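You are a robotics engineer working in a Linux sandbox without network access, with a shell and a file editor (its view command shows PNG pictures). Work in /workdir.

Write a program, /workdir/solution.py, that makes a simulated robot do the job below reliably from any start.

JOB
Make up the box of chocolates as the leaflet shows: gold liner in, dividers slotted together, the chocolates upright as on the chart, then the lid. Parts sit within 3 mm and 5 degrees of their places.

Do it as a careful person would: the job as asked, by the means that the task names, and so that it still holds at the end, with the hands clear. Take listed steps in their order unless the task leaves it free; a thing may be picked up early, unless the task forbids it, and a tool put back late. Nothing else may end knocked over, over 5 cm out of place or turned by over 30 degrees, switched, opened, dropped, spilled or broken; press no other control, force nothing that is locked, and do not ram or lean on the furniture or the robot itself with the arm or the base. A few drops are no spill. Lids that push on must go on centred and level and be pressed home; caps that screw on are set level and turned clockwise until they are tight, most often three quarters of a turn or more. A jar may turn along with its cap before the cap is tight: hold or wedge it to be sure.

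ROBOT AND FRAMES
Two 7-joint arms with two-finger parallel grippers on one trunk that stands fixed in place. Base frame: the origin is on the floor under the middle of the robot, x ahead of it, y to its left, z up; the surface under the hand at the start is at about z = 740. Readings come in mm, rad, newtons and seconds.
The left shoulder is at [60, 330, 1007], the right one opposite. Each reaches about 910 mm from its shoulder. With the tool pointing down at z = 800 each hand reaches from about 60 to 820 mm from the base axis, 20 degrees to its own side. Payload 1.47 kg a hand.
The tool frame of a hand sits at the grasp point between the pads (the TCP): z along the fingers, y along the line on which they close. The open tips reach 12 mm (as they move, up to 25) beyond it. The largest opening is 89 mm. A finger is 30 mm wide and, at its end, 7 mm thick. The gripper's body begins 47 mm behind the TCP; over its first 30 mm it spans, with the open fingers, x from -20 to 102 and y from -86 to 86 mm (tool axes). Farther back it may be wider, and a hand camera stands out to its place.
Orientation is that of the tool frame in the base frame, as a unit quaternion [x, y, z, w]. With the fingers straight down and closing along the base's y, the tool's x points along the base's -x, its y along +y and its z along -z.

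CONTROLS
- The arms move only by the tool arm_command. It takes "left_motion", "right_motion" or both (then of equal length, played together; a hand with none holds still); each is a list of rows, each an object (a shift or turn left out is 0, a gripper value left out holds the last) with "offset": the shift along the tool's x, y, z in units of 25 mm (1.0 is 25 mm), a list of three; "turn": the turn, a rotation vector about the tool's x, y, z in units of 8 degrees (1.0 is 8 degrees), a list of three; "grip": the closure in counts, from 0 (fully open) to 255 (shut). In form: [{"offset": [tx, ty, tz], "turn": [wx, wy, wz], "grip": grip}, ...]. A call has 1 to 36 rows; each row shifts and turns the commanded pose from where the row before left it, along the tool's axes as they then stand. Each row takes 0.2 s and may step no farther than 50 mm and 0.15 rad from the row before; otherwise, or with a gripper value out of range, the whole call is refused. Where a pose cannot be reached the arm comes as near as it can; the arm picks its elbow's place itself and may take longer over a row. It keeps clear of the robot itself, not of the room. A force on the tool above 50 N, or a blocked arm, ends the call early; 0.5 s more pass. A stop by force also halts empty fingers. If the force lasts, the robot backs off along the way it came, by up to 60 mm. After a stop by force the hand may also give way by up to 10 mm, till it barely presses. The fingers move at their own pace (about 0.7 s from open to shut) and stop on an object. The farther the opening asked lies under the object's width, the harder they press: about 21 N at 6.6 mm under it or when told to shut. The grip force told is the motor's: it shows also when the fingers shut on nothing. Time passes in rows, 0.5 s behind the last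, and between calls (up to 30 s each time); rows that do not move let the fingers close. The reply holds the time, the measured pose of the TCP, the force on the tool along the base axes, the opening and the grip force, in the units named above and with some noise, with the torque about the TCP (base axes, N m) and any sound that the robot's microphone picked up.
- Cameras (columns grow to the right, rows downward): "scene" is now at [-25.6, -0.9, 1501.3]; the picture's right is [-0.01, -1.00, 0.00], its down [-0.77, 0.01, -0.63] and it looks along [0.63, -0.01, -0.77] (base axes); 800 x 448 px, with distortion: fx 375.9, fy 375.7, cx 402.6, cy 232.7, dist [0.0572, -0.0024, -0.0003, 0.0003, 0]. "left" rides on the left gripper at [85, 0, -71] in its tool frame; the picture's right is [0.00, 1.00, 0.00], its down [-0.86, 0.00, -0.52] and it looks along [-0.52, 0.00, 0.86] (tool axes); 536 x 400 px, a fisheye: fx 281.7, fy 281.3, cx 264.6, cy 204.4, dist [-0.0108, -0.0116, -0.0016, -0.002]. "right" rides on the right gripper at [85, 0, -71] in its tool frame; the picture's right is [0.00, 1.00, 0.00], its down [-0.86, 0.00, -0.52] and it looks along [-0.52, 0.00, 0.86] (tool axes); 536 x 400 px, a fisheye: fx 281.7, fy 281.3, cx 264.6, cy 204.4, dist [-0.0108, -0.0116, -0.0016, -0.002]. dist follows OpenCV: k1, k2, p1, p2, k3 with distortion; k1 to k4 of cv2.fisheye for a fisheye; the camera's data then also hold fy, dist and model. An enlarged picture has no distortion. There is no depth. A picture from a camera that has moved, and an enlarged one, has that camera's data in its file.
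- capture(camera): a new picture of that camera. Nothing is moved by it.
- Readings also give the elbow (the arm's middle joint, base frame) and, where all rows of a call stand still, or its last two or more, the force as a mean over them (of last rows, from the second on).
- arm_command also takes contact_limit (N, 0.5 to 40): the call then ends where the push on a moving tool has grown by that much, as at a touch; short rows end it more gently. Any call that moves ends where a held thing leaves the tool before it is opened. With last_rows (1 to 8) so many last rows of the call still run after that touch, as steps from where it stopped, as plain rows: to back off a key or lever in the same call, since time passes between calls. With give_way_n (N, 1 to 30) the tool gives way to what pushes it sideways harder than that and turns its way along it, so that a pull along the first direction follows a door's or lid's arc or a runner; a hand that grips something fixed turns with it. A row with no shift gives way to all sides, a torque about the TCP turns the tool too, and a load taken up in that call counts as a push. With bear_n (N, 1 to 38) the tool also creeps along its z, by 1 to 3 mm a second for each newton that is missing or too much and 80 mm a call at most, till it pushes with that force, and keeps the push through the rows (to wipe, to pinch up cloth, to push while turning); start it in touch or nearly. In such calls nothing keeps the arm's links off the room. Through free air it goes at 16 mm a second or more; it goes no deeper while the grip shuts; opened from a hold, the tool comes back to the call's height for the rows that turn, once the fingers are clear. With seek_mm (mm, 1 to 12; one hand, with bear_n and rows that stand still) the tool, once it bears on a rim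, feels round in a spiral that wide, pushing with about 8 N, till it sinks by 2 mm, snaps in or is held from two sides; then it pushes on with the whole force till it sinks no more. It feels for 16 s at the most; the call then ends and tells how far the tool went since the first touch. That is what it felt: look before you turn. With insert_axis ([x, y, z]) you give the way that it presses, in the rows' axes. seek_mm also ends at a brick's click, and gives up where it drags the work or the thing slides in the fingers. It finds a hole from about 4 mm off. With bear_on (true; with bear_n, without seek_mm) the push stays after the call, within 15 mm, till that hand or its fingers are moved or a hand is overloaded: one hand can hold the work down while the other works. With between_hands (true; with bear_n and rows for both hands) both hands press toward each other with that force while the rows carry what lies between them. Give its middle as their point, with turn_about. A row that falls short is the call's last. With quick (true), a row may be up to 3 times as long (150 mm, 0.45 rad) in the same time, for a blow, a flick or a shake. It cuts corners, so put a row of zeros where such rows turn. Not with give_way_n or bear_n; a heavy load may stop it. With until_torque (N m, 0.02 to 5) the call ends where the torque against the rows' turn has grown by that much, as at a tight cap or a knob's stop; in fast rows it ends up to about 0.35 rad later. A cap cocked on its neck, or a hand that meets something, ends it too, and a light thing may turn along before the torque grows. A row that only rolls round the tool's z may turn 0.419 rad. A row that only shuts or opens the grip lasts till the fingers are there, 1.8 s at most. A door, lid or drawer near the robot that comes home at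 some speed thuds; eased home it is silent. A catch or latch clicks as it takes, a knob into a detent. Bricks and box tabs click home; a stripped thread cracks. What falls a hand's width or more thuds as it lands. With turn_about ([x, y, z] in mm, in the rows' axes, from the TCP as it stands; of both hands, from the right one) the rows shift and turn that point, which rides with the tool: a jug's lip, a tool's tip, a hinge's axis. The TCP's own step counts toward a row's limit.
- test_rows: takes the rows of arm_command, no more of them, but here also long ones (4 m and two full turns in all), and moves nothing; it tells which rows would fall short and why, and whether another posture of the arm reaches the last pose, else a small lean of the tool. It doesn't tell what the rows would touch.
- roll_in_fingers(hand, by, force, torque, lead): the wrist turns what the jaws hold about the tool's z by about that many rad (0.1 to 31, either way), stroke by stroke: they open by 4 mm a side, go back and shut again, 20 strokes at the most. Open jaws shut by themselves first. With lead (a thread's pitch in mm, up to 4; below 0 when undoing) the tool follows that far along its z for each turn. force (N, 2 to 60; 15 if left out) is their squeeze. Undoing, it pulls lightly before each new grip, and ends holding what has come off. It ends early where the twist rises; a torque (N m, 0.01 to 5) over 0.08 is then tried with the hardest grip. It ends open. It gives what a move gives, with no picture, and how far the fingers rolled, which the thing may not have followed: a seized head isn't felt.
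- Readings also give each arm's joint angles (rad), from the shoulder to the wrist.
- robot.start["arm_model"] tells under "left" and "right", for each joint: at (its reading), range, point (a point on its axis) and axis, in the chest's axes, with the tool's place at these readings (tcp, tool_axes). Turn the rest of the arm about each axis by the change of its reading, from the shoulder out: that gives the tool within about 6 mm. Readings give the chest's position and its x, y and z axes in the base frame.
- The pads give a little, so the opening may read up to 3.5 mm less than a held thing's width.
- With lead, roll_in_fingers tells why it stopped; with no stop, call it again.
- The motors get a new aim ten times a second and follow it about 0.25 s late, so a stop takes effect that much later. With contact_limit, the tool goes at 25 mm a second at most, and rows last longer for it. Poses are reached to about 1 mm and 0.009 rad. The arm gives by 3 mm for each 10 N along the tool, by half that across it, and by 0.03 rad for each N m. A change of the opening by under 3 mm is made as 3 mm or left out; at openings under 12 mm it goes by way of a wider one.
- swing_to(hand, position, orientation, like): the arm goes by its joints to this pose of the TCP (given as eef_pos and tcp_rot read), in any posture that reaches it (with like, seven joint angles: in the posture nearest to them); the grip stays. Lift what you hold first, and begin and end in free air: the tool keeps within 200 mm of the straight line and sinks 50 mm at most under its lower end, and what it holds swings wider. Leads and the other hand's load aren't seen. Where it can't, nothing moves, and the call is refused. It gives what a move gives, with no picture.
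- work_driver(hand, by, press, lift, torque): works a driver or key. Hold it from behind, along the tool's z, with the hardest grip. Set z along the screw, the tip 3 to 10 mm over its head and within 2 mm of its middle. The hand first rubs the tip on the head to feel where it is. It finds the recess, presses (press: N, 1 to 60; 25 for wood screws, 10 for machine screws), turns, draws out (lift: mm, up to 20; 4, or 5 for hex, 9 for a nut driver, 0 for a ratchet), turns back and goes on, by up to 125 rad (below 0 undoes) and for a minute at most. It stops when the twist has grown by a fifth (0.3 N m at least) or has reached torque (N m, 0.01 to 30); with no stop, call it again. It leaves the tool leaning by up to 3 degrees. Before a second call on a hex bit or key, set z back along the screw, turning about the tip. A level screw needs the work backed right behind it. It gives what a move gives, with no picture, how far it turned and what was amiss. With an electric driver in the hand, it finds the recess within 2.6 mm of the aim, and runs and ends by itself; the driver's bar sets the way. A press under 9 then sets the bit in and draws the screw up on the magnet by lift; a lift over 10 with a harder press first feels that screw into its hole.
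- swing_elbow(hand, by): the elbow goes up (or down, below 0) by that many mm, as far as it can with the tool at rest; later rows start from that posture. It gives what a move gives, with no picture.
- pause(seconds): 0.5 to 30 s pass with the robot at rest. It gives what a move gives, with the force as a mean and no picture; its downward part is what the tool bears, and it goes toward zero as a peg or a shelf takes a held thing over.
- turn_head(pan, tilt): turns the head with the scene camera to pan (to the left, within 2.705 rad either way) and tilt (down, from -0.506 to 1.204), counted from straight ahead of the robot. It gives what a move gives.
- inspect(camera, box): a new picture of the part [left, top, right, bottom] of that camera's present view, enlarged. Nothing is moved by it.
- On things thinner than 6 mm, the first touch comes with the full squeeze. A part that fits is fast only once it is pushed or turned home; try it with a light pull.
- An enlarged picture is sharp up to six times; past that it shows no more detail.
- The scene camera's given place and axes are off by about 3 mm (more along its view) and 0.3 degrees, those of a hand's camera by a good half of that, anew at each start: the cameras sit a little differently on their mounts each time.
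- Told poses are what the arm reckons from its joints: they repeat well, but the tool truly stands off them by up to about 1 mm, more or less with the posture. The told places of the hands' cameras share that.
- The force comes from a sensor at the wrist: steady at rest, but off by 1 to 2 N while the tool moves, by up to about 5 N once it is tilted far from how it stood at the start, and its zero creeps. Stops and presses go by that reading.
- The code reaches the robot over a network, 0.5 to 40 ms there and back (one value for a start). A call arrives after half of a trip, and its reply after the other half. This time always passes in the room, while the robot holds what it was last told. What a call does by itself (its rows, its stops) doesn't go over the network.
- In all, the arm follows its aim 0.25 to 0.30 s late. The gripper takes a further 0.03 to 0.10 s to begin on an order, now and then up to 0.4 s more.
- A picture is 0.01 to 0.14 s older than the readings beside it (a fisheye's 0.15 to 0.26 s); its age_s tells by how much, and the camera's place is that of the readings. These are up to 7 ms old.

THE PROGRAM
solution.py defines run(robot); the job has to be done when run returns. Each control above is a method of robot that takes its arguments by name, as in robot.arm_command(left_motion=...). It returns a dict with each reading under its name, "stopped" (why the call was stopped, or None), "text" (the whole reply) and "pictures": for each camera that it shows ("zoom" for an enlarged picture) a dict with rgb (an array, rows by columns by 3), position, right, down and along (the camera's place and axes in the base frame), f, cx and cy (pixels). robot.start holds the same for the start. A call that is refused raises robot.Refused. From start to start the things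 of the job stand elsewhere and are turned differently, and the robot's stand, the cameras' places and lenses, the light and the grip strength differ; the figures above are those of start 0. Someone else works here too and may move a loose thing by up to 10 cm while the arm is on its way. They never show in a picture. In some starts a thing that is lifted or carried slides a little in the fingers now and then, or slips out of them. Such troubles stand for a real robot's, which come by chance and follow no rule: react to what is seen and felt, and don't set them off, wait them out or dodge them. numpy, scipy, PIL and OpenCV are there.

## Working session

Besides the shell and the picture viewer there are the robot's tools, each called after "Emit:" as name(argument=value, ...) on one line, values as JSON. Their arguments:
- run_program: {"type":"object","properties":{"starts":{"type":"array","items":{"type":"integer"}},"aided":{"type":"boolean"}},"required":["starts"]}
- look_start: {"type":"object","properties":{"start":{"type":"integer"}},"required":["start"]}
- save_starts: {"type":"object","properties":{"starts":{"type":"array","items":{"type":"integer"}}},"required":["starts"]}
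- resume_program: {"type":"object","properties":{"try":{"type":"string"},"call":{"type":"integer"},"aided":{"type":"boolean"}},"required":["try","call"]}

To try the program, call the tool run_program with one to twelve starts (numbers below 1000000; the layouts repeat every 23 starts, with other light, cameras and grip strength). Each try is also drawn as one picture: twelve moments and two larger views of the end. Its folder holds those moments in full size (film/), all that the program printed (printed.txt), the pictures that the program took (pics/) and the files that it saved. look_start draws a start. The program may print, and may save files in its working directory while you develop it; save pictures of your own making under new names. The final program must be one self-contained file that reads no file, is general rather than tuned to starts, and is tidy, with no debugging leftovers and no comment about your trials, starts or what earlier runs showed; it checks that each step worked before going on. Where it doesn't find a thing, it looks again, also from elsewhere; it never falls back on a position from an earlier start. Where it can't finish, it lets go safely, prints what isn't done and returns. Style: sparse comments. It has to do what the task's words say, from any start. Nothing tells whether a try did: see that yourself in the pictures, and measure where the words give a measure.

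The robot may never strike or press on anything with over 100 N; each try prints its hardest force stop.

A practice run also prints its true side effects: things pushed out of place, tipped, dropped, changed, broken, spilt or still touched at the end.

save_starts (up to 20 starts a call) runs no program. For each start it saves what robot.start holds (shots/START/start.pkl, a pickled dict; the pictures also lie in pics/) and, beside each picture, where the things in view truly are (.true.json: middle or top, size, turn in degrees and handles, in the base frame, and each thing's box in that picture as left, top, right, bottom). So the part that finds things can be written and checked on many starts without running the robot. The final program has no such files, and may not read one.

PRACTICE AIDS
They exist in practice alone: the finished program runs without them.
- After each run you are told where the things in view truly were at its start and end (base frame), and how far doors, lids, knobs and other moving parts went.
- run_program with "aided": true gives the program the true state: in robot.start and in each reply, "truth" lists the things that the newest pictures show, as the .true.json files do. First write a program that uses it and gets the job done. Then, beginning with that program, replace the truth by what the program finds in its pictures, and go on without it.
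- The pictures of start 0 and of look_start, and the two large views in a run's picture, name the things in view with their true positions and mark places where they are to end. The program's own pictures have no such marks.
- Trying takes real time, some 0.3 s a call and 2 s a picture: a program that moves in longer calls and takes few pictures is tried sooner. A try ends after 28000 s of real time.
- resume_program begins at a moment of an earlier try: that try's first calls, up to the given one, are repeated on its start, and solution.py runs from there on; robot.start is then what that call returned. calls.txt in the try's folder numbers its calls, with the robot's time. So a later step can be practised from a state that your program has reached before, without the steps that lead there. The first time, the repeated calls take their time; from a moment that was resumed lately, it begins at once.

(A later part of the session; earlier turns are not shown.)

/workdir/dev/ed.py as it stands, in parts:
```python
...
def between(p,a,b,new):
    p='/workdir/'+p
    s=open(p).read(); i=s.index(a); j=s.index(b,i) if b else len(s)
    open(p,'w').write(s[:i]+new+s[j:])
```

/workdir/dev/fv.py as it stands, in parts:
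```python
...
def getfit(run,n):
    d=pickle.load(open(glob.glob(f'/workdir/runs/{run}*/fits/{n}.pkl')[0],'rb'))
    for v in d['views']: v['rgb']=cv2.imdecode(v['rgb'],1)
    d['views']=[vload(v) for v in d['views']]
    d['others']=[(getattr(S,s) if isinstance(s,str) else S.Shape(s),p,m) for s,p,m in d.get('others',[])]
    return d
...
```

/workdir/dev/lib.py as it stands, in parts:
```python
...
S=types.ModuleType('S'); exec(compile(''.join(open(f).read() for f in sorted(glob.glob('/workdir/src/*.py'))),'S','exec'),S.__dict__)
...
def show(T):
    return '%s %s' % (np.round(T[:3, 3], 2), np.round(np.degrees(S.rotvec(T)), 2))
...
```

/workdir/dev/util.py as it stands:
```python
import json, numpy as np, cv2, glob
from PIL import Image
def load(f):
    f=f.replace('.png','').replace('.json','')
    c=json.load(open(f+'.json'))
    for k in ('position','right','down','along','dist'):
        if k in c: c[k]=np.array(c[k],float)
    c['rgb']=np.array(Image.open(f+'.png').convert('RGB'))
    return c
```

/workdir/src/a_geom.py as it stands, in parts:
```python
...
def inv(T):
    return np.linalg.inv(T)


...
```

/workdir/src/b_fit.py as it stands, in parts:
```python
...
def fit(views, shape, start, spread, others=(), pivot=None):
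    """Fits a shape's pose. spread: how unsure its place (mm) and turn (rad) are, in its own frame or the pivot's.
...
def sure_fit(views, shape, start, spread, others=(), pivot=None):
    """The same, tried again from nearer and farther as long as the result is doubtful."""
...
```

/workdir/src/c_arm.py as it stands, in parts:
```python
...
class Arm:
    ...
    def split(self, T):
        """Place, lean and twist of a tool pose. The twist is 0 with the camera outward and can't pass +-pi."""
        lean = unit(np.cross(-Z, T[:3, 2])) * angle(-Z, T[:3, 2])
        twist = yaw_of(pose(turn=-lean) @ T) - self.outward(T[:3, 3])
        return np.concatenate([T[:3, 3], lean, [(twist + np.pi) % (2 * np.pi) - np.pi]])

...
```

```bash
cd /workdir && cat src/b_parts.py src/d_grasp.py src/c_arm.py
```

```text
# ---------------------------------------------------------------- the parts

RED, GOLD, PINK, WHITE, WOOD = (1, -1, 0), (-1, 1.25, -0.25), (0.6, -1, 0.4), (-0.5, 0, 0.5), (1.2, 0.5, -1.7)
OVER = pose(18 * Z, np.pi * X)


def divider(length, slots, colour, flip=False):
    """A strip with slots in its top or (flip) bottom edge. Its short edges count thrice: they alone place it lengthwise."""
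    half = length / 2
    blocks, edges = [((-half, -1, 0), (half, 1, 9))], ring(half, 1, 0)
    edges += [((x, y, 0), (x, y, 18)) for x in (-half, half) for y in (-1, 1)]
    edges += [((x + side, y, 9), (x + side, y, 15)) for x in slots for side in (-1.5, 1.5) for y in (-1, 1)]
    for a, b in np.reshape([-half, *np.add.outer(slots, [-1.5, 1.5]).ravel(), half], (-1, 2)):
        blocks.append(((a, -1, 9), (b, 1, 15)))
        a, b = a + 1.5 * (a > -half), b - 1.5 * (b < half)
        blocks.append(((a, -1, 15), (b, 1, 18)))
        edges += [np.add(edge, (a + b) / 2 * X) for edge in ring((b - a) / 2, 1, 18)]
    edges += 2 * [(p, q) for p, q in edges if p[1] != q[1]]
    T = OVER if flip else np.eye(4)
    shape = Shape(np.sort(apply(T, blocks), 1), apply(T, edges), colour)
    shape.slots = apply(T, [(x, 0, z) for x in slots for z in (12, 14, 16)])
    return shape


def liner():
    blocks, edges = tray(170, 128, 20.7, 1.72, 2.1)
    for x in (-80.8, 80.8):
        for y in (-23.5, -18.5, 18.5, 23.5):
            blocks.append(((x - 2.5, y - 1, 0), (x + 2.5, y + 1, 18)))
            edges += [np.add(edge, (x, y, 0)) for edge in ring(2.5, 1, 18)]
    return Shape(blocks, edges, GOLD)


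def lid():
    blocks, edges = slab((-89, -68, 0), (89, 68, 21))
    for s in (-1, 1):
        for side in (-7, 7):
            edges += [((s * 35, side, 21.1), (s * 88, side, 21.1)), ((side, s * 12, 21.1), (side, s * 67, 21.1))]
    return Shape(blocks + [((-31, -9.5, 21), (31, 9.5, 39))], edges, RED)


BOX, LINER, LID = Shape(*tray(178, 135.8, 13.8, 2.76, 3.6), RED), liner(), lid()
LONG, SHORT = divider(165, (-42, 0, 42), WHITE), divider(123, (-21, 21), PINK, True)
BOARD = Shape(*slab((-170, -430, 0), (170, 430, 8)), WOOD, piece=24)
RACK, LEAFLET = Shape([((-46, -52, -5), (46, 112, 7))]), Shape([((0, -218, 0), (8, 218, 303))])
CHART = Shape([((-93, -67, -2), (93, 67, 0))])
SWEET = Shape([((-a, -b, -10.5), (a, b, 11.5)) for a, b in ((13.5, 6), (11, 11), (6, 13.5))])

TABLE, CELL = 740.0, 2.0
MAP = np.stack(np.meshgrid(np.arange(200, 1100, CELL), np.arange(-660, 660, CELL), [756.0], indexing='ij'), -1)[:, :, 0]


def cells(points):
    index = np.rint((np.asarray(points)[..., :2] - MAP[0, 0, :2]) / CELL).astype(int)
    return tuple(np.moveaxis(np.clip(index, 0, np.array(MAP.shape[:2]) - 1), -1, 0))


class Thing:
    def __init__(self, shape, T, name=''):
        self.shape, self.pose, self.name = shape, T, name

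    @property
    def place(self):
        return self.pose[:3, 3]

    @property
    def middle(self):
        return apply(self.pose, (self.shape.lo + self.shape.hi) / 2)

    @property
    def tilt(self):
        return angle(self.pose[:3, 2], Z)

    def outline(self, grow=0.0):
        return apply(self.pose, corners(self.shape.lo - grow, self.shape.hi + grow))

    def top(self):
        """A map of the thing's height."""
        heights = np.zeros(MAP.shape[:2])
        i, j = cells(self.outline(1.0))
        part = np.s_[i.min():i.max() + 1, j.min():j.max() + 1]
        sky = self.place + 1e6 * Z
        heights[part] = np.maximum(sky[2] - 0.3 - self.shape.hit(self.pose, sky, unit(MAP[part] - sky), 0.3), 0)
        return heights


def fit_strip(views, shape, line, others, taken):
    """Fits a divider that stands, leans or lies near the x axis of `line`, but not at the places taken by others,
    and tells its long edges apart by the slots."""
    def free(T):
        return all(abs(apply(inv(place) @ T, 9 * Z) - 9 * Z)[1:].max() > 4 or angle(T[:3, 0], place[:3, 0]) % 3 > 0.14
                   for place in taken)

    fits = []
    for roll, rise in 10 * [(0, 9), (np.pi / 2, 1), (0.8, 7), (-0.8, 7)]:
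        T = line @ pose(RANDOM.normal(size=3) * [4, 7, 4] + rise * Z, roll * X)
        T = fit(views, shape, T @ pose(-9 * Z), [5, 4, 4, 0.3, 0.05, 0.05], others, T)[0]
        T, quality = fit(views, shape, T, [3, 1, 1, 0.1, 0.01, 0.01], others, T @ pose(9 * Z))
        fits.append((T, quality * free(T)))

    def slotted(T):
        contrast = 0.0
        for view in views:
            points = apply(T, shape.slots + 5 * X * [[[-1]], [[0]], [[1]]])
            left, slot, right = np.log(view.sample(view.project(points)) + 12)
            seen = view.inside(view.project(points[1])) & ~view.hidden(points[1])
            contrast += seen @ np.minimum(*[np.linalg.norm(slot - side, axis=1) for side in (left, right)])
        return contrast

    T = max(fits, key=lambda result: result[1])[0]
    T = max((T, T @ OVER), key=slotted)
    T, quality = fit(views, shape, T, [2, 0.5, 0.5, 0.05, 0.005, 0.005], others, T @ pose(9 * Z))
    return T, quality * free(T)


# ---------------------------------------------------------------- ways to take hold

class Grasp:
    """A tool pose, how wide to open for it, the width to be felt there and the opening to ask for.
    With sink, the finger tips are meant to end on the ground, within so many mm of the pose."""

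    def __init__(self, tool, opening, width, asked, cost, sink=0.0, turn=None):
        self.tool, self.opening, self.width, self.asked, self.cost = tool, opening, width, asked, cost
        self.sink, self.turn, self.arm = sink, turn, None


def pinch(point, along, pitch, width, low, aside=None):
    """The tool pose that grips at point with its pads along a level direction, its fingers pitched toward that
    direction and the lowest corner of their tips `low` mm under the point."""
    aside = np.clip(20 * pitch, -8, 8) if aside is None else aside
    depth = (low - 15 * abs(np.sin(pitch)) + aside * np.sin(pitch)) / np.cos(pitch)
    upright = pose(point, np.stack([along, np.cross(along, Z), -Z], 1))
    return upright @ pose(turn=pitch * Y) @ pose([aside, 0, depth - tip_reach(width)])


def wall_grasps(tray):
    width = 2.8 if tray.shape is BOX else 1.8
    a, b, top = tray.shape.hi - [width / 2, width / 2, 0]
    spots = [((x, s * b, top), X) for s in (-1, 1) for x in (0, -30, 30, -60, 60)]
    spots += [((s * a, y, top), Y) for s in (-1, 1) for y in (0, -43, 43)]
    for point, along in spots:
        lever = 0.03 * abs(point @ along) + 0.02 * abs(point @ (X + Y - along))
        for pitch in (0, 0.15, 0.3, 0.45, 0.6):
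            for side in (-1, 1):
                tool = tray.pose @ pinch(point, side * along, pitch, width, 7.5 + 2 * pitch)
                yield Grasp(tool, 14, width, 0, lever + 3 * pitch)


def face_grasps(T):
    """By its faces at the top edge of a divider, where the fingers will find room in the box and the camera sees an end."""
    for x in (0, 42):
        for side in (-1, 1):
            for pitch in (0, 0.15, 0.3):
                yield Grasp(T @ pinch(side * x * X + 18 * Z, side * X, pitch, 2, 9.0), 13, 2.0, 0, 10 * pitch + x / 20)


def strip_grasps(divider):
    """A divider that doesn't stand the right way up is taken from above, across whatever width it offers."""
    T = divider.pose
    if T[2, 2] > 0.9:
        yield from face_grasps(T)
    across = unit(np.cross(Z, T[:3, 0]))
    frame = pose(divider.middle, np.stack([T[:3, 0], across, np.cross(T[:3, 0], across)], 1))
    width, height = abs(frame[:3, 1:3].T @ T[:3, 1:3]) @ [2, 18]
    low, sink = (0.0, 0.0) if width < 10 else (height / 2, 2.8)
    for x in np.linspace(-1, 1, 11) * (divider.shape.hi[0] + 2):
        for side in (-1, 1):
            for pitch in (0, 0.15, 0.3):
                for spare in (12, 5):
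                    cost = 6 + 10 * pitch + abs(abs(x) - 45) / 20 + 3 * (spare < 10) + 2 * (abs(x) > divider.shape.hi[0])
                    yield Grasp(frame @ pinch(x * X, side * X, pitch, width, low), max(width + spare, 13), width, 0, cost, sink, 0.0)


def bow_grasps(lid):
    for along, opening, width, asked, cost in ((X, 34, 17.7, 10, 0.0), (Y, 80, 57.0, 53.8, 1.0)):
        for pitch in (0, 0.1, 0.2, 0.3, 0.4, 0.5, 0.6):
            for side in (-1, 1):
                tool = lid.pose @ pinch(31 * Z, side * along, pitch, width, 7.5, 12 * pitch)
                yield Grasp(tool, opening, width, asked, cost + 3 * pitch)


def sweet_grasps(sweet, level):
    """Straight down and high on the cup, for the box; else any way that brings it nearer and more upright."""
    axis = sweet.pose[:3, 2]
    rim = sweet.place + 1.3 * axis
    low = rim[2] - sweet.place[2] + 8.0
    if sweet.tilt < 0.8:
        for yaw in np.arange(24) * np.pi / 12:
            crooked = 3 * abs(np.cross(heading(yaw), Z) @ axis)
            if level:
                yield Grasp(pinch(rim, heading(yaw), 0, 26, 3.5), 40, 26.5, 23.5, -10)
            for aside, opening in ((-9, 40), (9, 40), (0, 31), (-9, 31), (9, 31)):
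                yield Grasp(pinch(rim, heading(yaw), 0, 26, 4.5, aside), opening, 26.5, 23, crooked + 8 - opening / 10, turn=0.0)
            for pitch in np.arange(0, 1.15, 0.14):
                yield Grasp(pinch(rim, heading(yaw), pitch, 26, low), 42, 26.5, 23, crooked + 2 * pitch, turn=0.0)
        return
    for yaw in np.arange(24) * np.pi / 12:
        width = 26.5 - 5 * (np.cross(heading(yaw), Z) @ axis) ** 2
        for aside in (0, -9, 9):
            yield Grasp(pinch(sweet.place, heading(yaw), 0, 26, 3.5, aside), 36, width, 18, 30 + abs(aside) / 9, turn=0.0)
    pitches = np.arange(-0.5, 1.15, 0.2)
    for yaw in np.arange(0, 2 * np.pi, np.pi / (12 if sweet.tilt > 2.8 else 1)) + np.arctan2(axis[1], axis[0]):
        lean = np.arctan2(axis @ heading(yaw), axis[2])
        for first in pitches:
            for last in pitches:
                left = abs((lean - last + first + np.pi) % (2 * np.pi) - np.pi)
                aside = np.clip(10 * first, -4, 7)
                cost = 4 * max(left, 0.15) + 0.5 * (abs(first) + abs(last))
                yield Grasp(pinch(rim, heading(yaw), first, 26, low, aside), 42, 26.5, 22, cost, turn=last - first)


# ---------------------------------------------------------------- arms

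HOME_POSTURE = [-0.67, -0.6, 0, 2.47, 0, 1.25, 0]


def tool_down(p, yaw):
    """Fingers straight down, with the tool's x (the camera's side) along that heading."""
    return pose(p, (yaw + np.pi) * Z) @ DOWN


def row(shift=(0, 0, 0), turn=(0, 0, 0)):
    return {'offset': (np.asarray(shift) / 25).tolist(), 'turn': (np.degrees(turn) / 8).tolist()}


class Arm:
    def __init__(self, robot, side):
        start = robot.start
        self.robot, self.side, self.sign = robot, side, 1 if side == 'left' else -1
        self.shoulder = (np.array(start['chest position'])
                         + np.array(start['arm_model'][side]['point'][0]) @ np.array(start['chest axes']))
        self.camera = start['pictures'][side]
        self.read(start)
        self.mount = inv(self.tool) @ camera_pose(self.camera)
        self.home = self.join(np.array([300, 520 * self.sign, 1000, 0, 0, 0, 0]))
        self.load, self.grasp, self.hold, self.width = None, None, np.eye(4), 0.0
        self.cramped = False

    def read(self, reply):
        self.tool = pose(reply[self.side + '_eef_pos'], Rotation.from_quat(reply[self.side + '_tcp_rot']).as_matrix())
        self.opening = reply[self.side + '_gripper_width']
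        self.squeeze = reply[self.side + '_finger_force']
        self.force = np.array(reply[self.side + '_contact_force'])
        self.joints = reply[self.side + '_joint angles']
        self.wrist = self.sign * self.joints[6]
        self.elbow = np.array(reply[self.side + '_elbow'])

    def bulk(self):
        """Points all over the hand and its load, in the tool's frame."""
        load = [apply(self.hold, skin(self.load.shape.blocks, 7.0))] if self.load else []
        return np.vstack([hand_points(round(self.opening))] + load)

    def outward(self, p):
        return np.arctan2(p[1] - self.shoulder[1], p[0] - self.shoulder[0])

    def stretch(self, T):
        """Distance from shoulder to wrist that a tool pose needs; the arm is straight at 649 mm."""
        d = T[:3, 3] - 247 * T[:3, 2] - self.shoulder
        along = d @ T[:3, 2]
        return np.hypot(along, np.linalg.norm(d - along * T[:3, 2]) - 76)

    def split(self, T):
        """Place, lean and twist of a tool pose. The twist is 0 with the camera outward and can't pass +-pi."""
        lean = unit(np.cross(-Z, T[:3, 2])) * angle(-Z, T[:3, 2])
        twist = yaw_of(pose(turn=-lean) @ T) - self.outward(T[:3, 3])
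        return np.concatenate([T[:3, 3], lean, [(twist + np.pi) % (2 * np.pi) - np.pi]])

    def join(self, v):
        return turned(tool_down(v[:3], self.outward(v) + v[6]), v[3:6], v[:3])

    def reaches(self, T, limit=636):
        return 170 < self.stretch(T) < limit and abs(self.split(T)[6]) < 2.8

    def path(self, start, goal, twist, step):
        """Poses from start to goal, a row apart, that keep the wrist within its range."""
        a, b = self.split(start), self.split(goal)
        if abs(a[6]) > 2.4:
            a[6] += 2 * np.pi * round((twist - a[6]) / (2 * np.pi))
        distance, turn = gap(start, goal)
        spin = rotvec(inv(start) @ goal)

        def at(share):
            T = self.join(a + (b - a) * share)
            return pose(T[:3, 3], (start @ pose(turn=spin * share))[:3, :3]) if turn < 0.5 and distance < 150 else T

        shares = np.linspace(0, 1, 21)
        poses = [at(share) for share in shares]
        rows = np.cumsum([0] + [max(np.divide(gap(A, B), (step, 0.125))) + 1e-6 for A, B in zip(poses, poses[1:])])
        return [at(share) for share in np.interp(np.linspace(0, rows[-1], int(rows[-1]) + 2)[1:], rows, shares)]

    def rows(self, goals, step):
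        poses, twist = [self.tool], self.wrist
        for goal in goals:
            if max(np.divide(gap(poses[-1], goal), (0.1, 0.001))) > 1:
                poses += self.path(poses[-1], goal, twist, step) + [goal]
                twist = self.split(goal)[6]
        changes = [inv(A) @ B for A, B in zip(poses, poses[1:])]
        return [row(change[:3, 3], rotvec(change)) for change in changes]

    def holds(self):
        return self.load is not None and abs(self.opening - self.width) < min(2.0, 0.6 * self.width)

    def play(self, rows, watch=True, **limits):
        """Runs the rows; returns why they were stopped, if they were."""
        for i in range(0, len(rows), 36):
            reply = self.robot.arm_command(**{self.side + '_motion': rows[i:i + 36]}, **limits)
            self.read(reply)
            if self.load:
                self.load.pose = self.tool @ self.hold
                if watch and not self.holds():
                    raise Trouble(f'the {self.load.name} slipped in the fingers')
            if reply['stopped'] or any('out of reach' in key for key in reply):
                break
        return reply['stopped']

    def go(self, *goals, **limits):
        stopped = self.play(self.rows(goals, 30.0 if self.load else 42.0) + [row()] * 3, **limits)
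        if stopped:
            raise Trouble(f'the {self.side} arm was stopped: {stopped}')
        if max(np.divide(gap(self.tool, goals[-1]), (6, 0.06))) > 1:
            self.cramped = True
            raise Trouble(f'the {self.side} arm fell short')

    def unwind(self):
        """After leaning far out the wrist may come back turned over, which brings joints to their ends."""
        if self.cramped or (abs(self.joints[4]) > 1.6 and self.joints[5] < 0):
            for _ in range(int((960 - self.tool[2, 3]) / 30)):
                self.play([row(30 * self.tool[2, :3])])
            self.cramped = False
            self.read(self.robot.swing_to(hand=self.side, position=self.home[:3, 3].tolist(), like=HOME_POSTURE,
                                          orientation=Rotation.from_matrix(self.home[:3, :3]).as_quat().tolist()))
            self.play([row()])

    def raise_elbow(self, sway):
        """Move by move the elbow sags to one side, which brings the shoulder to the end of its range."""
        if abs((self.elbow - self.shoulder) @ heading(self.outward(self.tool[:3, 3]) + np.pi / 2)) > sway:
            self.read(self.robot.swing_elbow(hand=self.side, by=300))

    def trim(self, goal, near=0.6, level=0.007, tries=12):
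        """Makes up a small error. A move ends up to half a step (1 mm, half a degree) off along each
        axis, by chance; so the axes that are still off are moved aside and back till they come right."""
        limits = np.broadcast_to(near, 3).tolist() + np.broadcast_to(level, 3).tolist()
        for count in range(tries):
            miss = np.concatenate([goal[:3, 3] - self.tool[:3, 3], rotvec(goal @ inv(self.tool))])
            off = abs(miss) > limits
            if not off.any():
                return True
            aside = off * np.array([1.7, 1.7, 1.7, 0.014, 0.014, 0.014]) * (abs(miss) < 2 * np.array([1, 1, 1, 0.009, 0.009, 0.009]))
            steps = np.array([aside, off * miss * (0.5 if count else 1) - aside]).reshape(2, 2, 3) @ self.tool[:3, :3]
            if self.play([row(*steps[0]), row(), row(*steps[1]), row()]):
                break
        return False

    def feel(self, way, far, force=2.5, step=2.0):
        """Moves along way till it touches; returns whether it did."""
        count = max(1, int(np.ceil(far / step)))
        return self.play([row(way @ self.tool[:3, :3] * far / count)] * count, contact_limit=force) is not None

    def grip(self, opening):
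        self.play([{'grip': int(np.clip(round((89.3 - opening) / 0.352), 0, 255))}, row()])

    def calibrate(self):
        """Finds how the camera really sits, from the outline of the finger tips."""
        shifts = []
        for opening in (89, 30):
            self.grip(opening)
            shape = finger_tips(self.opening)
            views = self.look(apply(self.tool, corners(shape.lo + [-4, -4, 18], shape.hi + 4)))
            for view in views:
                view.screens = []
            seen, quality = fit(views, shape, self.tool, [1.8, 1.8, 1.8, 3e-4, 3e-4, 3e-4])
            if quality > 0.7:
                shifts.append((self.tool[:3, 3] - seen[:3, 3]) @ self.tool[:3, :3])
        if shifts:
            self.mount = shifted(self.mount, np.mean(shifts, 0))

    def look(self, points):
        """Enlarged pictures of these points from where the hand is."""
        uv = lens(self.camera, apply(inv(self.tool @ self.mount), points))
        centre = np.array([self.camera['cx'], self.camera['cy']])
        first, last = np.maximum(centre - [235, 190], 0), np.minimum(centre + [235, 175], self.camera['rgb'].shape[1::-1])
        lo = np.clip(uv.min(0), first, last - 20)
        hi = np.clip(uv.max(0), lo + 20, last)
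        us, vs = [np.linspace(a, b, int((b - a) / 300) + 2).astype(int).tolist() for a, b in zip(lo, hi)]
        views, screens = [], [(gripper(self.opening), self.tool)]
        load = [(self.load.shape, self.load.pose)] if self.load else []
        for left, right in zip(us, us[1:]):
            for top, bottom in zip(vs, vs[1:]):
                picture = self.robot.inspect(camera=self.side, box=[left, top, right, bottom])['pictures']['zoom']
                views.append(View(picture, self.tool @ self.mount, screens + load))
        return views
```

```bash
cd /workdir && cat src/b_table.py && cat dev/e21.py dev/sm.sh dev/lg.sh dev/fv.py dev/f2.py dev/jb.py dev/t3.py
```

```text
# ---------------------------------------------------------------- the table, seen from the head

def band(value, lo, hi, soft=0.06):
    return np.clip(np.minimum(value - lo, hi - value) / soft + 0.5, 0, 1)


def match(image, pattern, reach, yaws):
    """Where and at what yaw a pattern (a function of its own x and y) lies best on a map."""
    image = cv2.resize(np.float32(image), None, fx=0.5, fy=0.5, interpolation=cv2.INTER_AREA)
    u, v = np.mgrid[-reach:reach + 1:4, -reach:reach + 1:4]
    best = (-np.inf,)
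    for yaw in yaws:
        kernel = np.float32(pattern(u * np.cos(yaw) + v * np.sin(yaw), v * np.cos(yaw) - u * np.sin(yaw)))
        response = cv2.filter2D(image, -1, kernel / np.maximum(kernel, 0).sum(), borderType=cv2.BORDER_CONSTANT)
        i, j = np.unravel_index(response.argmax(), response.shape)
        best = max(best, (response[i, j], i, j, yaw))
    return MAP[2 * best[1], 2 * best[2]] + [1, 1, 0], best[3], best[0]


def oblong(length, width, border):
    def pattern(x, y):
        beyond = np.maximum(abs(x) - length / 2, abs(y) - width / 2)
        return np.where(beyond < 0, 1.0, -1.5 * (beyond < border))
    return pattern


def ribboned(x, y):
    return np.where(np.minimum(abs(x), abs(y)) < 4.5, -5.0, 1.0) * (abs(x) < 88) * (abs(y) < 66)


def barred(count):
    def pattern(x, y):
        bars = np.cos((y / 15 + count - 1) * np.pi) * (abs(y) < 15 * count + 8)
        return (bars - 0.3 * (abs(abs(y) - 15 * count - 15) < 6)) * (abs(x) < 60)
    return pattern


def smooth(image, mm):
    return cv2.GaussianBlur(np.float32(image), (0, 0), mm / CELL)


class Survey:
    """A map of the table made from enlarged pictures of the head's camera."""

    def __init__(self, views):
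        self.views, self.eye = views, views[0].place
        self.rgb, best = np.zeros(MAP.shape, np.float32), np.zeros(MAP.shape[:2])
        for view in views:
            uv = view.project(MAP)
            margin = np.minimum(uv, view.size - 1 - uv).min(-1)
            rgb, shared = view.sample(uv, cv2.GaussianBlur(view.rgb, (0, 0), 1.0)), (margin > 0) & (best > 0)
            if shared.sum() > 100:
                rgb *= np.median((self.rgb[shared] + 1) / (rgb[shared] + 1), 0)
            self.rgb[margin > best], best = rgb[margin > best], np.maximum(best, margin)
        self.colours = hues(self.rgb)
        self.colours -= np.median(self.colours[(best > 0) & (abs(self.colours[..., :2]).max(-1) < 0.25)], 0)
        self.red, self.yellow, self.light = np.moveaxis(self.colours, -1, 0)
        self.grey = band(self.red, -0.17, 0.11) * band(self.yellow, -0.25, 0.19)
        self.open = best > 12

    def seen_at(self, point, z):
        """The place of something at height z that shows at this point of the map."""
        return self.eye + (point - self.eye) * (z - self.eye[2]) / (point[2] - self.eye[2])

    def on_map(self, point):
        return self.seen_at(point, MAP[0, 0, 2])

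    def covered(self, things, grow=0.0):
        mask = np.zeros(MAP[::2, ::2].shape[:2], bool)
        for thing in things:
            outline = apply(thing.pose, corners(thing.shape.lo - grow, thing.shape.hi + grow))
            outline = self.eye + (outline - self.eye) * (MAP[0, 0, 2] - self.eye[2]) / (outline[:, 2:] - self.eye[2])
            outline = np.int32(np.rint((outline[:, 1::-1] - MAP[0, 0, 1::-1]) / CELL / 2))
            mask |= cv2.fillConvexPoly(np.zeros(mask.shape, np.uint8), cv2.convexHull(outline), 1) > 0
        return mask.repeat(2, 0).repeat(2, 1)

    def find_board(self):
        wood = band(self.red, 0.09, 0.36) * band(self.yellow, 0.17, 0.55)
        point, yaw, score = match(wood - self.grey, oblong(344, 860, 24), 520, np.radians(np.arange(-9, 10, 1.5)))
        if score < 0.5:
            raise Trouble("the wooden board doesn't show")
        T = pose(self.seen_at(point, TABLE + 6) - 6 * Z, yaw * Z)
        return fit(self.views, BOARD, T, [4, 4, 4, 0.005, 0.005, 0.01])[0]

    def furnish(self, board):
        """Adds the board, the chart on it and the leaflet that leans behind it."""
        self.board, self.leaflet = Thing(BOARD, board), Thing(LEAFLET, board @ pose(184 * X, 0.58 * Y))
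        self.ground = np.maximum(self.board.top(), TABLE)
        paper = self.grey * ndimage.binary_erosion(self.covered([self.board]), iterations=4)
        point, yaw, score = match(paper, oblong(*(CHART.hi - CHART.lo)[:2], 10), 128, np.radians(np.arange(0, 180, 3)))
        if score > 0.3:
            self.ground = np.maximum(self.ground, Thing(CHART, pose(self.seen_at(point, TABLE + 10), yaw * Z)).top())
        self.open &= ~self.covered([Thing(LEAFLET, self.leaflet.pose @ pose(35 * Z))])

    def clutter(self, things):
        """A map of heights for all that is neither bare table nor one of the things."""
        other = (smooth(self.grey, 2) < 0.5) & ~self.covered([self.board, self.leaflet], 8) & ~self.covered(things, 8)
        other = ndimage.grey_opening(ndimage.grey_closing(other | ~self.open & ~self.covered([self.leaflet]), 9), 5)
        depth = CELL * ndimage.distance_transform_edt(other)
        return np.maximum.reduce([self.ground, self.leaflet.top(), other * (TABLE + np.minimum(10 + 1.5 * depth, 45))])

    def rests(self, shape, point, yaw, ground):
        """The poses in which a flat-bottomed thing may lie there; over an edge it may tip or not."""
        spots = np.stack(np.meshgrid(*[np.linspace(shape.lo[i], shape.hi[i], 25) for i in (0, 1)], 0), -1).reshape(-1, 3)
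        ground, planes = ground[cells(apply(pose(point, yaw * Z), spots))], []
        for weight in (0 * X, 25 * X, -25 * X, 25 * Y, -25 * Y):
            plane = optimize.linprog(weight + Z, -(spots + Z), -ground, bounds=(None, None)).x
            if all(abs(plane - other)[:2].max() > 0.02 for other in planes):
                planes.append(plane)
        return [pose([*point[:2], c], yaw * Z) @ pose(turn=[b, -a, 0]) for a, b, c in planes]

    def find(self, shape, beside=(), over=()):
        """The pose of the box, the liner or the lid, which may lie over other things; None if it doesn't show."""
        if shape is LINER:
            image = band(self.yellow, 0.6, 2, 0.12) * band(self.red, 0.08, 0.55)
        else:
            image = band(self.red, 0.72, 2, 0.2)
        if shape is BOX:
            image = ndimage.grey_opening(image, 9) - 2 * (ndimage.grey_closing(image, 17) - image)
        size = shape.hi - shape.lo
        pattern = ribboned if shape is LID else oblong(size[0] + 4, size[1] + 4, 12)
        point, yaw, score = match(image * self.open * ~self.covered(beside), pattern, 132, np.radians(np.arange(0, 180, 3)))
        fits, rise = [], 20 if shape is LID else size[2] / 2
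        for ground in [self.ground] + [np.maximum(self.ground, thing.top()) for thing in over]:
            for T in self.rests(shape, self.seen_at(point, TABLE + 6 + rise), yaw, ground):
                T[:2, 3] = self.seen_at(point, T[2, 3] + rise)[:2]
                fits.append(fit(self.views, shape, T, [4, 4, 0.5, 0.006, 0.006, 0.04]))
        T, quality = max(fits, key=lambda result: result[1])
        if quality < 0.6:
            fits.append(sure_fit(self.views, shape, T, [3, 3, 2, 0.04, 0.04, 0.03]))
        T, quality = max(fits, key=lambda result: result[1])
        return T if score > 0.35 and quality > 0.5 else None

    def find_rack(self, count=3, beside=()):
        """The pose amid the so many pink dividers in the rack; the white ones lie along its y."""
        pink = band(self.red, 0.33, 0.85, 0.1) * band(self.yellow, -0.4, 0.12, 0.1)
        point, yaw, score = match(pink * self.open * ~self.covered(beside), barred(count), 92, np.radians(np.arange(0, 180, 3)))
        line = np.outer(np.arange(-78, 79, 2), X) + 60 * Y
        T = min((pose(point, turn * Z) for turn in (yaw, yaw + np.pi)), key=lambda T: self.yellow[cells(apply(T, line))].mean())
        T[:3, 3] = self.seen_at(point, self.ground[cells(point)] + 17) - 12 * Z
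        return T if score > 0.4 else None

    def changes(self, before, gone, near):
        """Places, yaws and scores of straight edges that are new since a divider was taken from its place."""
        def edges(image):
            return np.linalg.norm(np.gradient(smooth(image, 1.5), axis=(0, 1)), axis=(0, -1))

        def line(x, y):
            return np.exp(-y * y / 8) * np.where(abs(x) < half, 1.0, -1.0 * (abs(x) < half + 12))

        now, half = np.log(self.rgb + 12), gone.shape.hi[0]
        change = np.minimum(edges(now), edges(now - np.log(before.rgb + 12)))
        change = change / (change + 0.06) * self.open * ~self.covered([gone], 4) * (np.linalg.norm(MAP - near, axis=-1) < 330)
        for _ in range(3):
            point, yaw, score = match(change, line, 100, np.radians(np.arange(0, 180, 2)))
            yield point, yaw, score
            change *= ~self.covered([Thing(Shape([((-half, -22, 0), (half, 22, 1))]), pose(point, yaw * Z))])

    def blobs(self, things):
        """Places where a patch of a chocolate's colour and size has a dark cup on its near side."""
        coarse = np.uint8(np.clip(self.light[::2, ::2] * 70 + 128, 0, 255))
        light = self.light - (cv2.medianBlur(coarse, 15).repeat(2, 0).repeat(2, 1) - 128.0) / 70
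        dark = np.clip(-2 * light - 0.4, 0, 1) * band(self.red, -0.1, 0.6, 0.2)
        cup = smooth(dark, 3)[cells(MAP + 17 * unit((self.eye - MAP) * [1, 1, 0]))]
        cup *= self.open & ~self.covered(things, 1)
        found, places = [], []
        for kind, ((middle, spread), _) in DOMES.items():
            like = np.exp(-0.5 * (((self.colours[..., :2] + 0.05 - middle[:2]) / np.add(spread[:2], 0.08)) ** 2).sum(-1))
            like = smooth(like * (dark if kind == 'dark' else band(light, -0.05 if kind == 'white' else -0.6, 2, 0.4)), 6)
            value = cup * (like - (0.3 if kind == 'white' else 0.7) * smooth(like, 17))
            peaks = (value == ndimage.maximum_filter(value, 11)) & (value > 0.03)
            found += sorted(zip(value[peaks], map(tuple, MAP[peaks])), reverse=True)[:20]
        for _, point in sorted(found, reverse=True):
            if all(np.linalg.norm(point - other) > 9 for other in places):
                places.append(np.array(point))
        return places

    def find_chocolates(self, things, count):
        """All that surely are chocolates, and doubtful ones to make up the count."""
        fits = []
        for point in self.blobs(things):
            centre = self.seen_at(point, self.ground[cells(point)] + 14) - 3.5 * Z
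            view = max(self.views, key=lambda v: np.minimum(v.project(centre), v.size - v.project(centre)).min())
            fits.append(fit_chocolate([view], centre, [3, 3, 0.5], Z, 0.15, 200))
        return [Chocolate(sweet.place, Z, sweet.kind, sweet.quality)
                for rank, sweet in enumerate(distinct(fits, 2.2, self.eye)) if rank < count or sweet.quality > SURE]

import random
R = random.Random(int(os.getcwd().split('start')[-1].split('_')[0]))
_lower = Job.lower
DROP = {"left": 0}; NOW["limit"] = 45
def lower(self, arm, seat, hover, near, level):
    if arm.load in self.dividers and DROP['left']:
        DROP['left'] -= 1
        goal = self.easier(arm, self.base.pose @ seat) @ pose((hover + 36) * Z) @ inv(arm.hold)
        rows = arm.rows([lifted(arm.tool, arm.tool[2, 3] + 15), goal], 30.0)
        k = R.choice([0, 2, R.randrange(len(rows)), R.randrange(len(rows)), R.randrange(len(rows)), R.randrange(len(rows))])
        log('DROP at row', k, 'of', len(rows))
        if k == 0: arm.grip(8)
        else:
            rows[k]['grip'] = 200
            arm.play(rows[:k + 3] + [row()] * 3)
    return _lower(self, arm, seat, hover, near, level)
Job.lower = lower
_seek = Job.seek
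def seek(self, divider):
    try: _seek(self, divider)
    finally:
        t = NOW.get('truth'); t = t if isinstance(t, list) else (t or {}).get('things', [])
        log('  TRUE', [(x['centre'], x.get('turn_deg', x.get('turn'))) for x in t if x['name'] == divider.name and all(d is divider or d.pose is None or np.linalg.norm(d.middle - x['centre']) > 7 for d in self.dividers)])
Job.seek = seek
def work(self):
    self.begin()
    self.attempt(self.station_box)
    self.attempt(self.fit_liner)
    for divider, seat in zip(self.dividers, DIVIDER_SEATS):
        DROP['left'] = 1
        try: self.attempt(self.fit_divider, divider, seat)
        except Trouble:
            log('GAVE UP'); break
    for arm in self.arms: self.put_down(arm)
Job.work = work
#!/bin/bash
# sm.sh RUNPREFIX : summary
for d in /workdir/runs/$1*; do echo "== ${d##*/} lowered $(grep -c lowered $d/log.txt) aside $(grep -c set_aside $d/log.txt) $(tail -1 $d/log.txt)"; grep "TROUBLE\|Error\|made up\|Not done\|DROP\|  drag\|hand_over$\|lay_down\|lift_out\|search$\|look_elsewhere" $d/log.txt | cut -c1-110; done
#!/bin/bash
# lg.sh RUNDIR-prefix [from-pattern] : log without fits
for d in /workdir/runs/$1*; do echo "== $d"; sed -n "/${2:-.}/,\$p" $d/log.txt | grep -v "^ *File\|^    [ ~^]*$\|${3:-fit #}" | sed 's/stopped in row \([0-9]*\) ([a-z]* hand): the force on the tool changed by as much as was asked; the commanded[^[]*/touch \1 /' | cut -c1-170; done
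# fv.py RUN n n n : overlay of logged fits
from a15 import *
def getfit(run,n):
    d=pickle.load(open(glob.glob(f'/workdir/runs/{run}*/fits/{n}.pkl')[0],'rb'))
    for v in d['views']: v['rgb']=cv2.imdecode(v['rgb'],1)
    d['views']=[vload(v) for v in d['views']]
    d['others']=[(getattr(S,s) if isinstance(s,str) else S.Shape(s),p,m) for s,p,m in d.get('others',[])]
    return d
if __name__=='__main__':
    ims=[]; big=False
    for n in sys.argv[2:]:
        d=getfit(sys.argv[1],n); T=d['result'][0]
        for v in d['views']:
            if d['shape']=='SWEET': im=drawc(v,S.Chocolate(T[:3,3],T[:3,2]),.25,240)
            else: im=overlay(S,v,[(getattr(S,d['shape']),T)],1,d['others']); big=True
            cv2.putText(im,n,(3,15),0,.5,(0,255,255),1); ims.append(im)
    sheet(ims,min(len(ims),3 if big else 6),'/workdir/dev/m1.png')
from fv import *
ims=[]
for a in sys.argv[1:]:
    run,n=a.split(':'); d=getfit(run,n); T=d['result'][0]
    for v in d['views']:
        im=overlay(S,v,[(getattr(S,d['shape']),T)],1,d['others']); cv2.putText(im,n,(3,15),0,.5,(0,0,255),1); ims.append(im)
sheet(ims,min(len(ims),3),'/workdir/dev/m1.png')
from sv import *
class R:
    start=pickle.load(open('/workdir/shots/0/start.pkl','rb'))
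    class Refused(Exception): pass
def getjob(run,n):
    sv,things,d=getsv(run,n); j=S.Job(R); j.survey,j.board=sv,d['board']
    div=iter(j.dividers); j.racked=[]
    for t,(nm,T,packed) in zip(things,d['things']):
        if nm in('box','liner','lid','rack'): o=getattr(j,nm); o.pose=T
        elif 'divider' in nm: o=next(x for x in j.dividers if x.name==nm and x.pose is None); o.pose=T
        else: o=S.Chocolate(T[:3,3],T[:3,2]); j.sweets.append(o)
        if packed: j.packed.append(o)
    j.fixed=sv.clutter(j.things)
    for a in j.arms: a.tool=a.home
    return j
from fv import *
for n in sys.argv[2:]:
    d=getfit(sys.argv[1],n); P=d['pivot']; sh=getattr(S,d['shape'])
    for deg in (-15,-10,-5,0,5,10,15):
        T0=P@S.pose(turn=np.radians(deg)*S.Y)@S.inv(P)@d['T']
        T,q=S.fit(d['views'],sh,T0,d['spread'],(),P@S.pose(turn=np.radians(deg)*S.Y))
        print(n,deg,show(S.inv(P)@T@S.inv(d['T'])@P),round(q,2))
```

```bash
cd /workdir && head -50 runs/041_start142/log.txt | cut -c1-200
```

```text
   22    elbow right [ -96.  -360.1 1258.9] [ -71.1 -311.  1273. ] 1.0s 0.37 [-0.271, -0.627, -0.326, 2.473, -0.195, 1.278, 0.188]
   31 look_round 12 box [ 548.43 -103.73  747.59] [ -0.14   0.04 167.48] board [644.96 -69.47 739.86] [-0.   -0.01  0.04]
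   31 station_box
   41    fit #1 locate BOX [ 0.05  0.62 -1.05] [ 0.23 -0.03 -0.19] q 0.99
   44    fit #2 locate BOX [-0.16 -0.72  0.08] [-0.5  -0.07  0.08] q 1.0
   54   picked right w 2.6 N 25.4 split [ 0.   -0.    0.   -0.55] stretch 424 turn None
   56    fit #3 see_load BOX [-0.44 -0.   -0.24] [-1.08 -0.01  0.01] q 0.93
   63    stop right stopped in row 8 (right hand): the force on the tool changed by as much as was asked; the commanded pose now l [633.4 -95.3 777.4] F [-0.2  0.3  0.2] w 2.6
   66 fit_liner
   76    fit #4 locate LINER [-1.01 -1.02  0.23] [0.17 0.38 0.16] q 0.91
   84    fit #5 locate LINER [ 0.24  0.24 -0.26] [ 0.04 -0.53 -0.05] q 0.96
   93   picked left w 2.0 N 24.3 split [ 0.01 -0.01  0.   -1.38] stretch 594 turn None
   99    fit #6 see_load LINER [-3.2  -0.16 -1.13] [ -0.83 -14.93  -0.11] q 0.83
   99    fit #7 see_base BOX [-0.24  0.78 -0.57] [0.04 0.01 0.12] q 0.93
  104    fit #8 see_load LINER [ 1.01  0.21 -0.96] [0.39 0.5  0.06] q 0.74
  114    trim True 10s [ 0.03  0.12 -0.79] [ 4.65  5.04 -1.11]
  115    stop left stopped in row 2 (left hand): the force on the tool changed by as much as was asked; the commanded pose now li [569.3 -11.4 800.8] F [0.3 0.7 1.7] w 2.0
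  115   lowered [ 0.48 -0.41 15.26] [-0.05 -0.25  0.18]
  116    fit #9 see_base BOX [0. 0. 0.] [0. 0. 0.] q 0.0
  116   TROUBLE the box is not where it was
  130 look_round 12 box [567.41 -95.24 747.28] [  0.04  -0.02 -90.05] board [644.96 -69.47 739.86] [-0.   -0.01  0.04]
  130 fit_liner
  130   picked left w 2.0 N 24.9 split [ 0.01 -0.01  0.   -1.38] stretch 594 turn None
  141    fit #10 see_load LINER [-0.09 -0.11 -0.05] [0.36 0.09 0.14] q 0.62
  141    fit #11 see_base BOX [-0.62 -0.29 -0.3 ] [-0.07 -0.04  0.08] q 0.99
  146    fit #12 see_load LINER [-0.35  0.03  0.33] [ 0.72 -0.21  0.19] q 0.69
  157    trim True 11s [ 0.02 -0.16 -0.69] [-2.58 -5.21  2.06]
  158    stop left stopped in row 3 (left hand): the force on the tool changed by as much as was asked; the commanded pose now li [ 565.  -178.7  800.9] F [ 0.6 -0.2  2.3] w 2.0
  158   lowered [-0.22 -0.12 14.94] [ 0.07 -0.03 -0.13]
  162    fit #13 see_load LINER [ 0.29  0.   -0.33] [-0.47 -0.03 -0.18] q 0.6
  162    fit #14 see_base BOX [ -1.47 -29.63  -4.59] [0.05 0.04 0.69] q 0.2
  162   TROUBLE the box is not where it was
  179 look_round 12 box [523.86  -9.39 747.44] [   0.09   -0.11 -100.84] board [644.96 -69.47 739.86] [-0.   -0.01  0.04]
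  179 fit_liner
  179   picked left w 2.0 N 24.3 split [ 0.01 -0.01  0.   -1.38] stretch 594 turn None
  189    fit #15 see_load LINER [ 0.02  0.38 -0.56] [ 1.77 -0.83 -0.19] q 0.71
  189    fit #16 see_base BOX [ 0.32 -0.21 -0.56] [-0.28  0.07  0.12] q 1.0
  194    fit #17 see_load LINER [0.12 0.18 0.21] [ 0.09  0.01 -0.  ] q 0.71
  199    stop left stopped in row 4 (left hand): the force on the tool changed by as much as was asked; the commanded pose now li [505.7 -90.6 798.6] F [0.9 0.6 2.9] w 2.3
  199   lowered [ 0.15  0.04 13.96] [-0.13 -0.17  0.08]
  203    fit #18 see_load LINER [ 0.3  -0.36 -0.47] [-2.82  0.1  -0.09] q 0.67
  203    fit #19 see_base BOX [ -0.88 -31.29  -1.23] [ 0.82  0.46 -0.7 ] q 0.09
  203   TROUBLE the box is not where it was
  219 look_round 12 box [507.98  87.17 747.34] [  -0.01   -0.21 -104.37] board [644.96 -69.47 739.86] [-0.   -0.01  0.04]
  219 fit_liner
  219   picked left w 2.0 N 24.0 split [ 0.01 -0.01  0.   -1.38] stretch 594 turn None
  229    fit #20 see_load LINER [-0.21 -0.17 -0.52] [-0.17 -0.1  -0.04] q 0.69
  229    fit #21 see_base BOX [ 0.34 -0.03 -0.57] [-0.37  0.13  0.13] q 1.0
  234    fit #22 see_load LINER [ 0.18  0.05 -0.37] [0.73 0.11 0.05] q 0.68
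  246    trim True 12s [ 0.21  0.11 -0.5 ] [-4.71 -0.58 -2.33]
```

```bash
cd /workdir/dev && python3 t3.py 041_start142 6 8 && python3 f2.py 041_start142:6 041_start142:8
```

```text
6 -15 [-3.16 -0.16 -1.33] [ -0.94 -14.94  -0.08] 0.83
6 -10 [-3.19 -0.12 -1.26] [ -0.81 -14.78  -0.06] 0.82
6 -5 [-3.17 -0.1  -1.33] [ -0.83 -14.51  -0.09] 0.83
6 0 [-5.74 -0.24 -0.27] [-0.5   2.03 -0.06] 0.67
6 5 [-5.54 -0.2  -0.34] [-0.04  3.06 -0.12] 0.7
6 10 [-5.3  -0.22 -0.85] [ 0.14  4.27 -0.08] 0.67
6 15 [-4.49 -0.2  -1.4 ] [ 0.79  5.64 -0.14] 0.7
8 -15 [ 0.56 -0.2   1.16] [-3.75 -9.44 -0.65] 0.67
8 -10 [ 0.39 -0.5   0.75] [-3.58 -8.76 -0.52] 0.69
8 -5 [ 0.68  0.31 -0.14] [ 0.05 -0.68 -0.02] 0.76
8 0 [ 0.94  0.12 -0.57] [0.61 0.46 0.1 ] 0.78
8 5 [ 1.16  0.25 -1.38] [0.29 0.72 0.01] 0.74
8 10 [-2.02  0.35  2.71] [-0.14 12.44 -0.32] 0.71
8 15 [-1.97 -0.13  0.37] [ 0.74 15.1   0.17] 0.73
```

View /workdir/dev/m1.png

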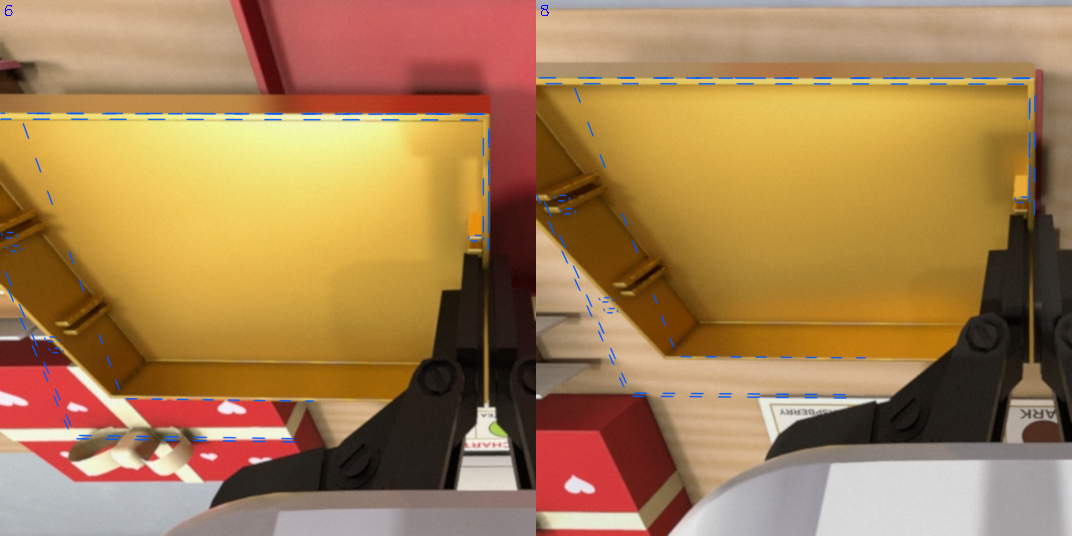

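```bash
cd /workdir/dev && cat > t6.py <<'E'
from fv import *
for a in sys.argv[1:]:
    run,n=a.split(':')
    d=getfit(run,n); P=d['pivot']; sh=getattr(S,d['shape'])
    for w in (0.05,0.1,0.2,0.4,1,2):
        T,q=S.fit(d['views'],sh,d['T'],np.multiply(d['spread'],w),(),P)
        print(n,w,show(S.inv(P)@T@S.inv(d['T'])@P),round(q,2))
    col=sh.colour; sh.colour=(0,0,0)
    for w in (0.4,1,2,3):
        T,q=S.fit(d['views'],sh,d['T'],np.multiply(d['spread'],w),(),P)
        print(n,'notint',w,show(S.inv(P)@T@S.inv(d['T'])@P),round(q,2))
    sh.colour=col
E
python3 t6.py 041_start142:6; cat a15.py lib.py | head -80; grep -h "see_load LINER" ../runs/0[34]*/log.txt | awk '{print $NF}' | sort -n | uniq -c | head -30
```

```text
6 0.05 [-0.06 -0.    0.01] [-0.14  0.04 -0.01] 0.91
6 0.1 [-0.14 -0.    0.01] [-0.33  0.08 -0.01] 0.89
6 0.2 [-0.15 -0.05 -0.08] [-0.39  0.14 -0.02] 0.94
6 0.4 [-0.09 -0.13 -0.3 ] [-0.47  0.27 -0.06] 0.93
6 1 [-5.73 -0.22 -0.3 ] [-0.51  2.02 -0.06] 0.69
6 2 [-3.1  -0.13 -1.45] [ -0.94 -14.8   -0.14] 0.82
6 notint 0.4 [-0.11 -0.13 -0.33] [-0.54  0.22 -0.05] 0.94
6 notint 1 [-0.07 -0.18 -0.53] [-0.72  0.04 -0.09] 0.92
6 notint 2 [ 0.05 -0.97 -0.42] [ 5.46 -0.13  1.13] 0.68
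6 notint 3 [ 0.01 -0.17 -0.6 ] [-0.63  0.25 -0.1 ] 0.96
from lib import *
def drawc(v,c,px=.2,n=220,centre=None):
    centre=c.place if centre is None else centre
    w=S.unit(centre-v.place); e1=S.unit(np.cross(v.T[:3,1],w)); e2=np.cross(w,e1); g=(np.arange(n)-(n-1)/2)*px
    im=v.sample(v.project(centre+g[None,:,None]*e1+g[:,None,None]*e2)).clip(0,255).astype(np.uint8).copy(); D=np.linalg.norm(centre-v.place)
    u=S.unit(np.cross(c.pose[:3,2],[.31,.57,.76])); t=np.linspace(0,6.28,40)[:,None]; o=np.cos(t)*u+np.sin(t)*np.cross(c.pose[:3,2],u)
    for (r,z),col in zip([(11.5,-10.5),(13.7,1.1),(8,8.6),(0,10.3)],[(0,0,255),(0,255,255),(0,255,0),(0,255,0)]):
        p=c.place+r*o+z*c.pose[:3,2]-v.place; q=np.c_[p@e1,p@e2]/(p@w)[:,None]*D/px+(n-1)/2
        for x,y in q.round().astype(int):
            if 0<=x<n and 0<=y<n: im[y,x]=col
    return im
import sys; sys.path.insert(0,'/workdir/dev')
import glob,types,time,pickle,json,os
from util import *; from draw import *
S=types.ModuleType('S'); exec(compile(''.join(open(f).read() for f in sorted(glob.glob('/workdir/src/*.py'))),'S','exec'),S.__dict__)
np.set_printoptions(precision=2,suppress=True,linewidth=220)
def vload(d):
    v=S.View.__new__(S.View); v.__dict__.update(d); v.rgb=d['rgb'].astype(np.float32); v.size=np.array(v.rgb.shape[1::-1])
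    v.screens=[(S.Shape(b),p) for b,p in d['screens']] if 'screens' in d else [] if d.get('tool') is None else [(S.gripper(d['opening']),d['tool'])]
    return v
def data(run,name='data'):
    return pickle.load(open(glob.glob(f'/workdir/runs/{run}*/{name}.pkl')[0],'rb'))
def show(T):
    return '%s %s' % (np.round(T[:3, 3], 2), np.round(np.degrees(S.rotvec(T)), 2))
def truth(layout):
    seen={}
    for f in glob.glob(f'/workdir/shots/{layout%23}/pics/*.true.json'):
        for t in json.load(open(f))['things']: seen[(t['name'],tuple(t['centre']))]=t
    return [seen[k] for k in sorted(seen)]
RUNS=sorted(glob.glob('/workdir/runs/01[123]*/data.pkl'),key=lambda f:int(f.split('start')[1].split('/')[0])%23)
      1 0.6
      1 0.62
      1 0.67
      3 0.68
      2 0.69
      1 0.7
      3 0.71
      1 0.72
      1 0.74
      2 0.76
      1 0.8
      1 0.83
      1 0.89
      1 0.91
      4 0.92
      6 0.93
     13 0.94
     18 0.95
      5 0.96
     12 0.97
      8 0.98
     23 0.99
     13 1.0
```

```bash
cd /workdir/dev && nproc && cat > e.py <<'E'
from ed import *
between('src/b_fit.py','def sure_fit(',None,'''def sure_fit(views, shape, start, spread, others=(), pivot=None):
    """The same, tried again from nearer and farther as long as the result is doubtful."""
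    T, quality = fit(views, shape, start, spread, others, pivot)
    for wider in (0.3, 1, 2, 0.6, 3, 3, 5):
        if quality < 0.92:
            first = fit(views, shape, start, np.multiply(spread, wider), others, pivot)
            moved = None if pivot is None else first[0] @ inv(start) @ pivot
            again = max(fit(views, shape, first[0], np.multiply(spread, 0.5), others, moved), first, key=lambda result: result[1])
            T, quality = again if again[1] > quality + (0.06 if wider > 1 else 0.01) else (T, quality)
    return T, quality
''')
E
cat ed.py; tail -5 ../src/b_fit.py
```

```text
2
def sub(p, *pairs):
    p='/workdir/'+p
    s=open(p).read()
    for a,b in pairs:
        assert a in s, (p,a)
        s=s.replace(a,b)
    open(p,'w').write(s)
def between(p,a,b,new):
    p='/workdir/'+p
    s=open(p).read(); i=s.index(a); j=s.index(b,i) if b else len(s)
    open(p,'w').write(s[:i]+new+s[j:])
        if quality < 0.92:
            again = fit(views, shape, start, np.multiply(spread, wider), others, pivot)[0]
            again = fit(views, shape, again, spread, others, None if pivot is None else again @ inv(start) @ pivot)
            T, quality = again if again[1] > quality + 0.03 else (T, quality)
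    return T, quality
```

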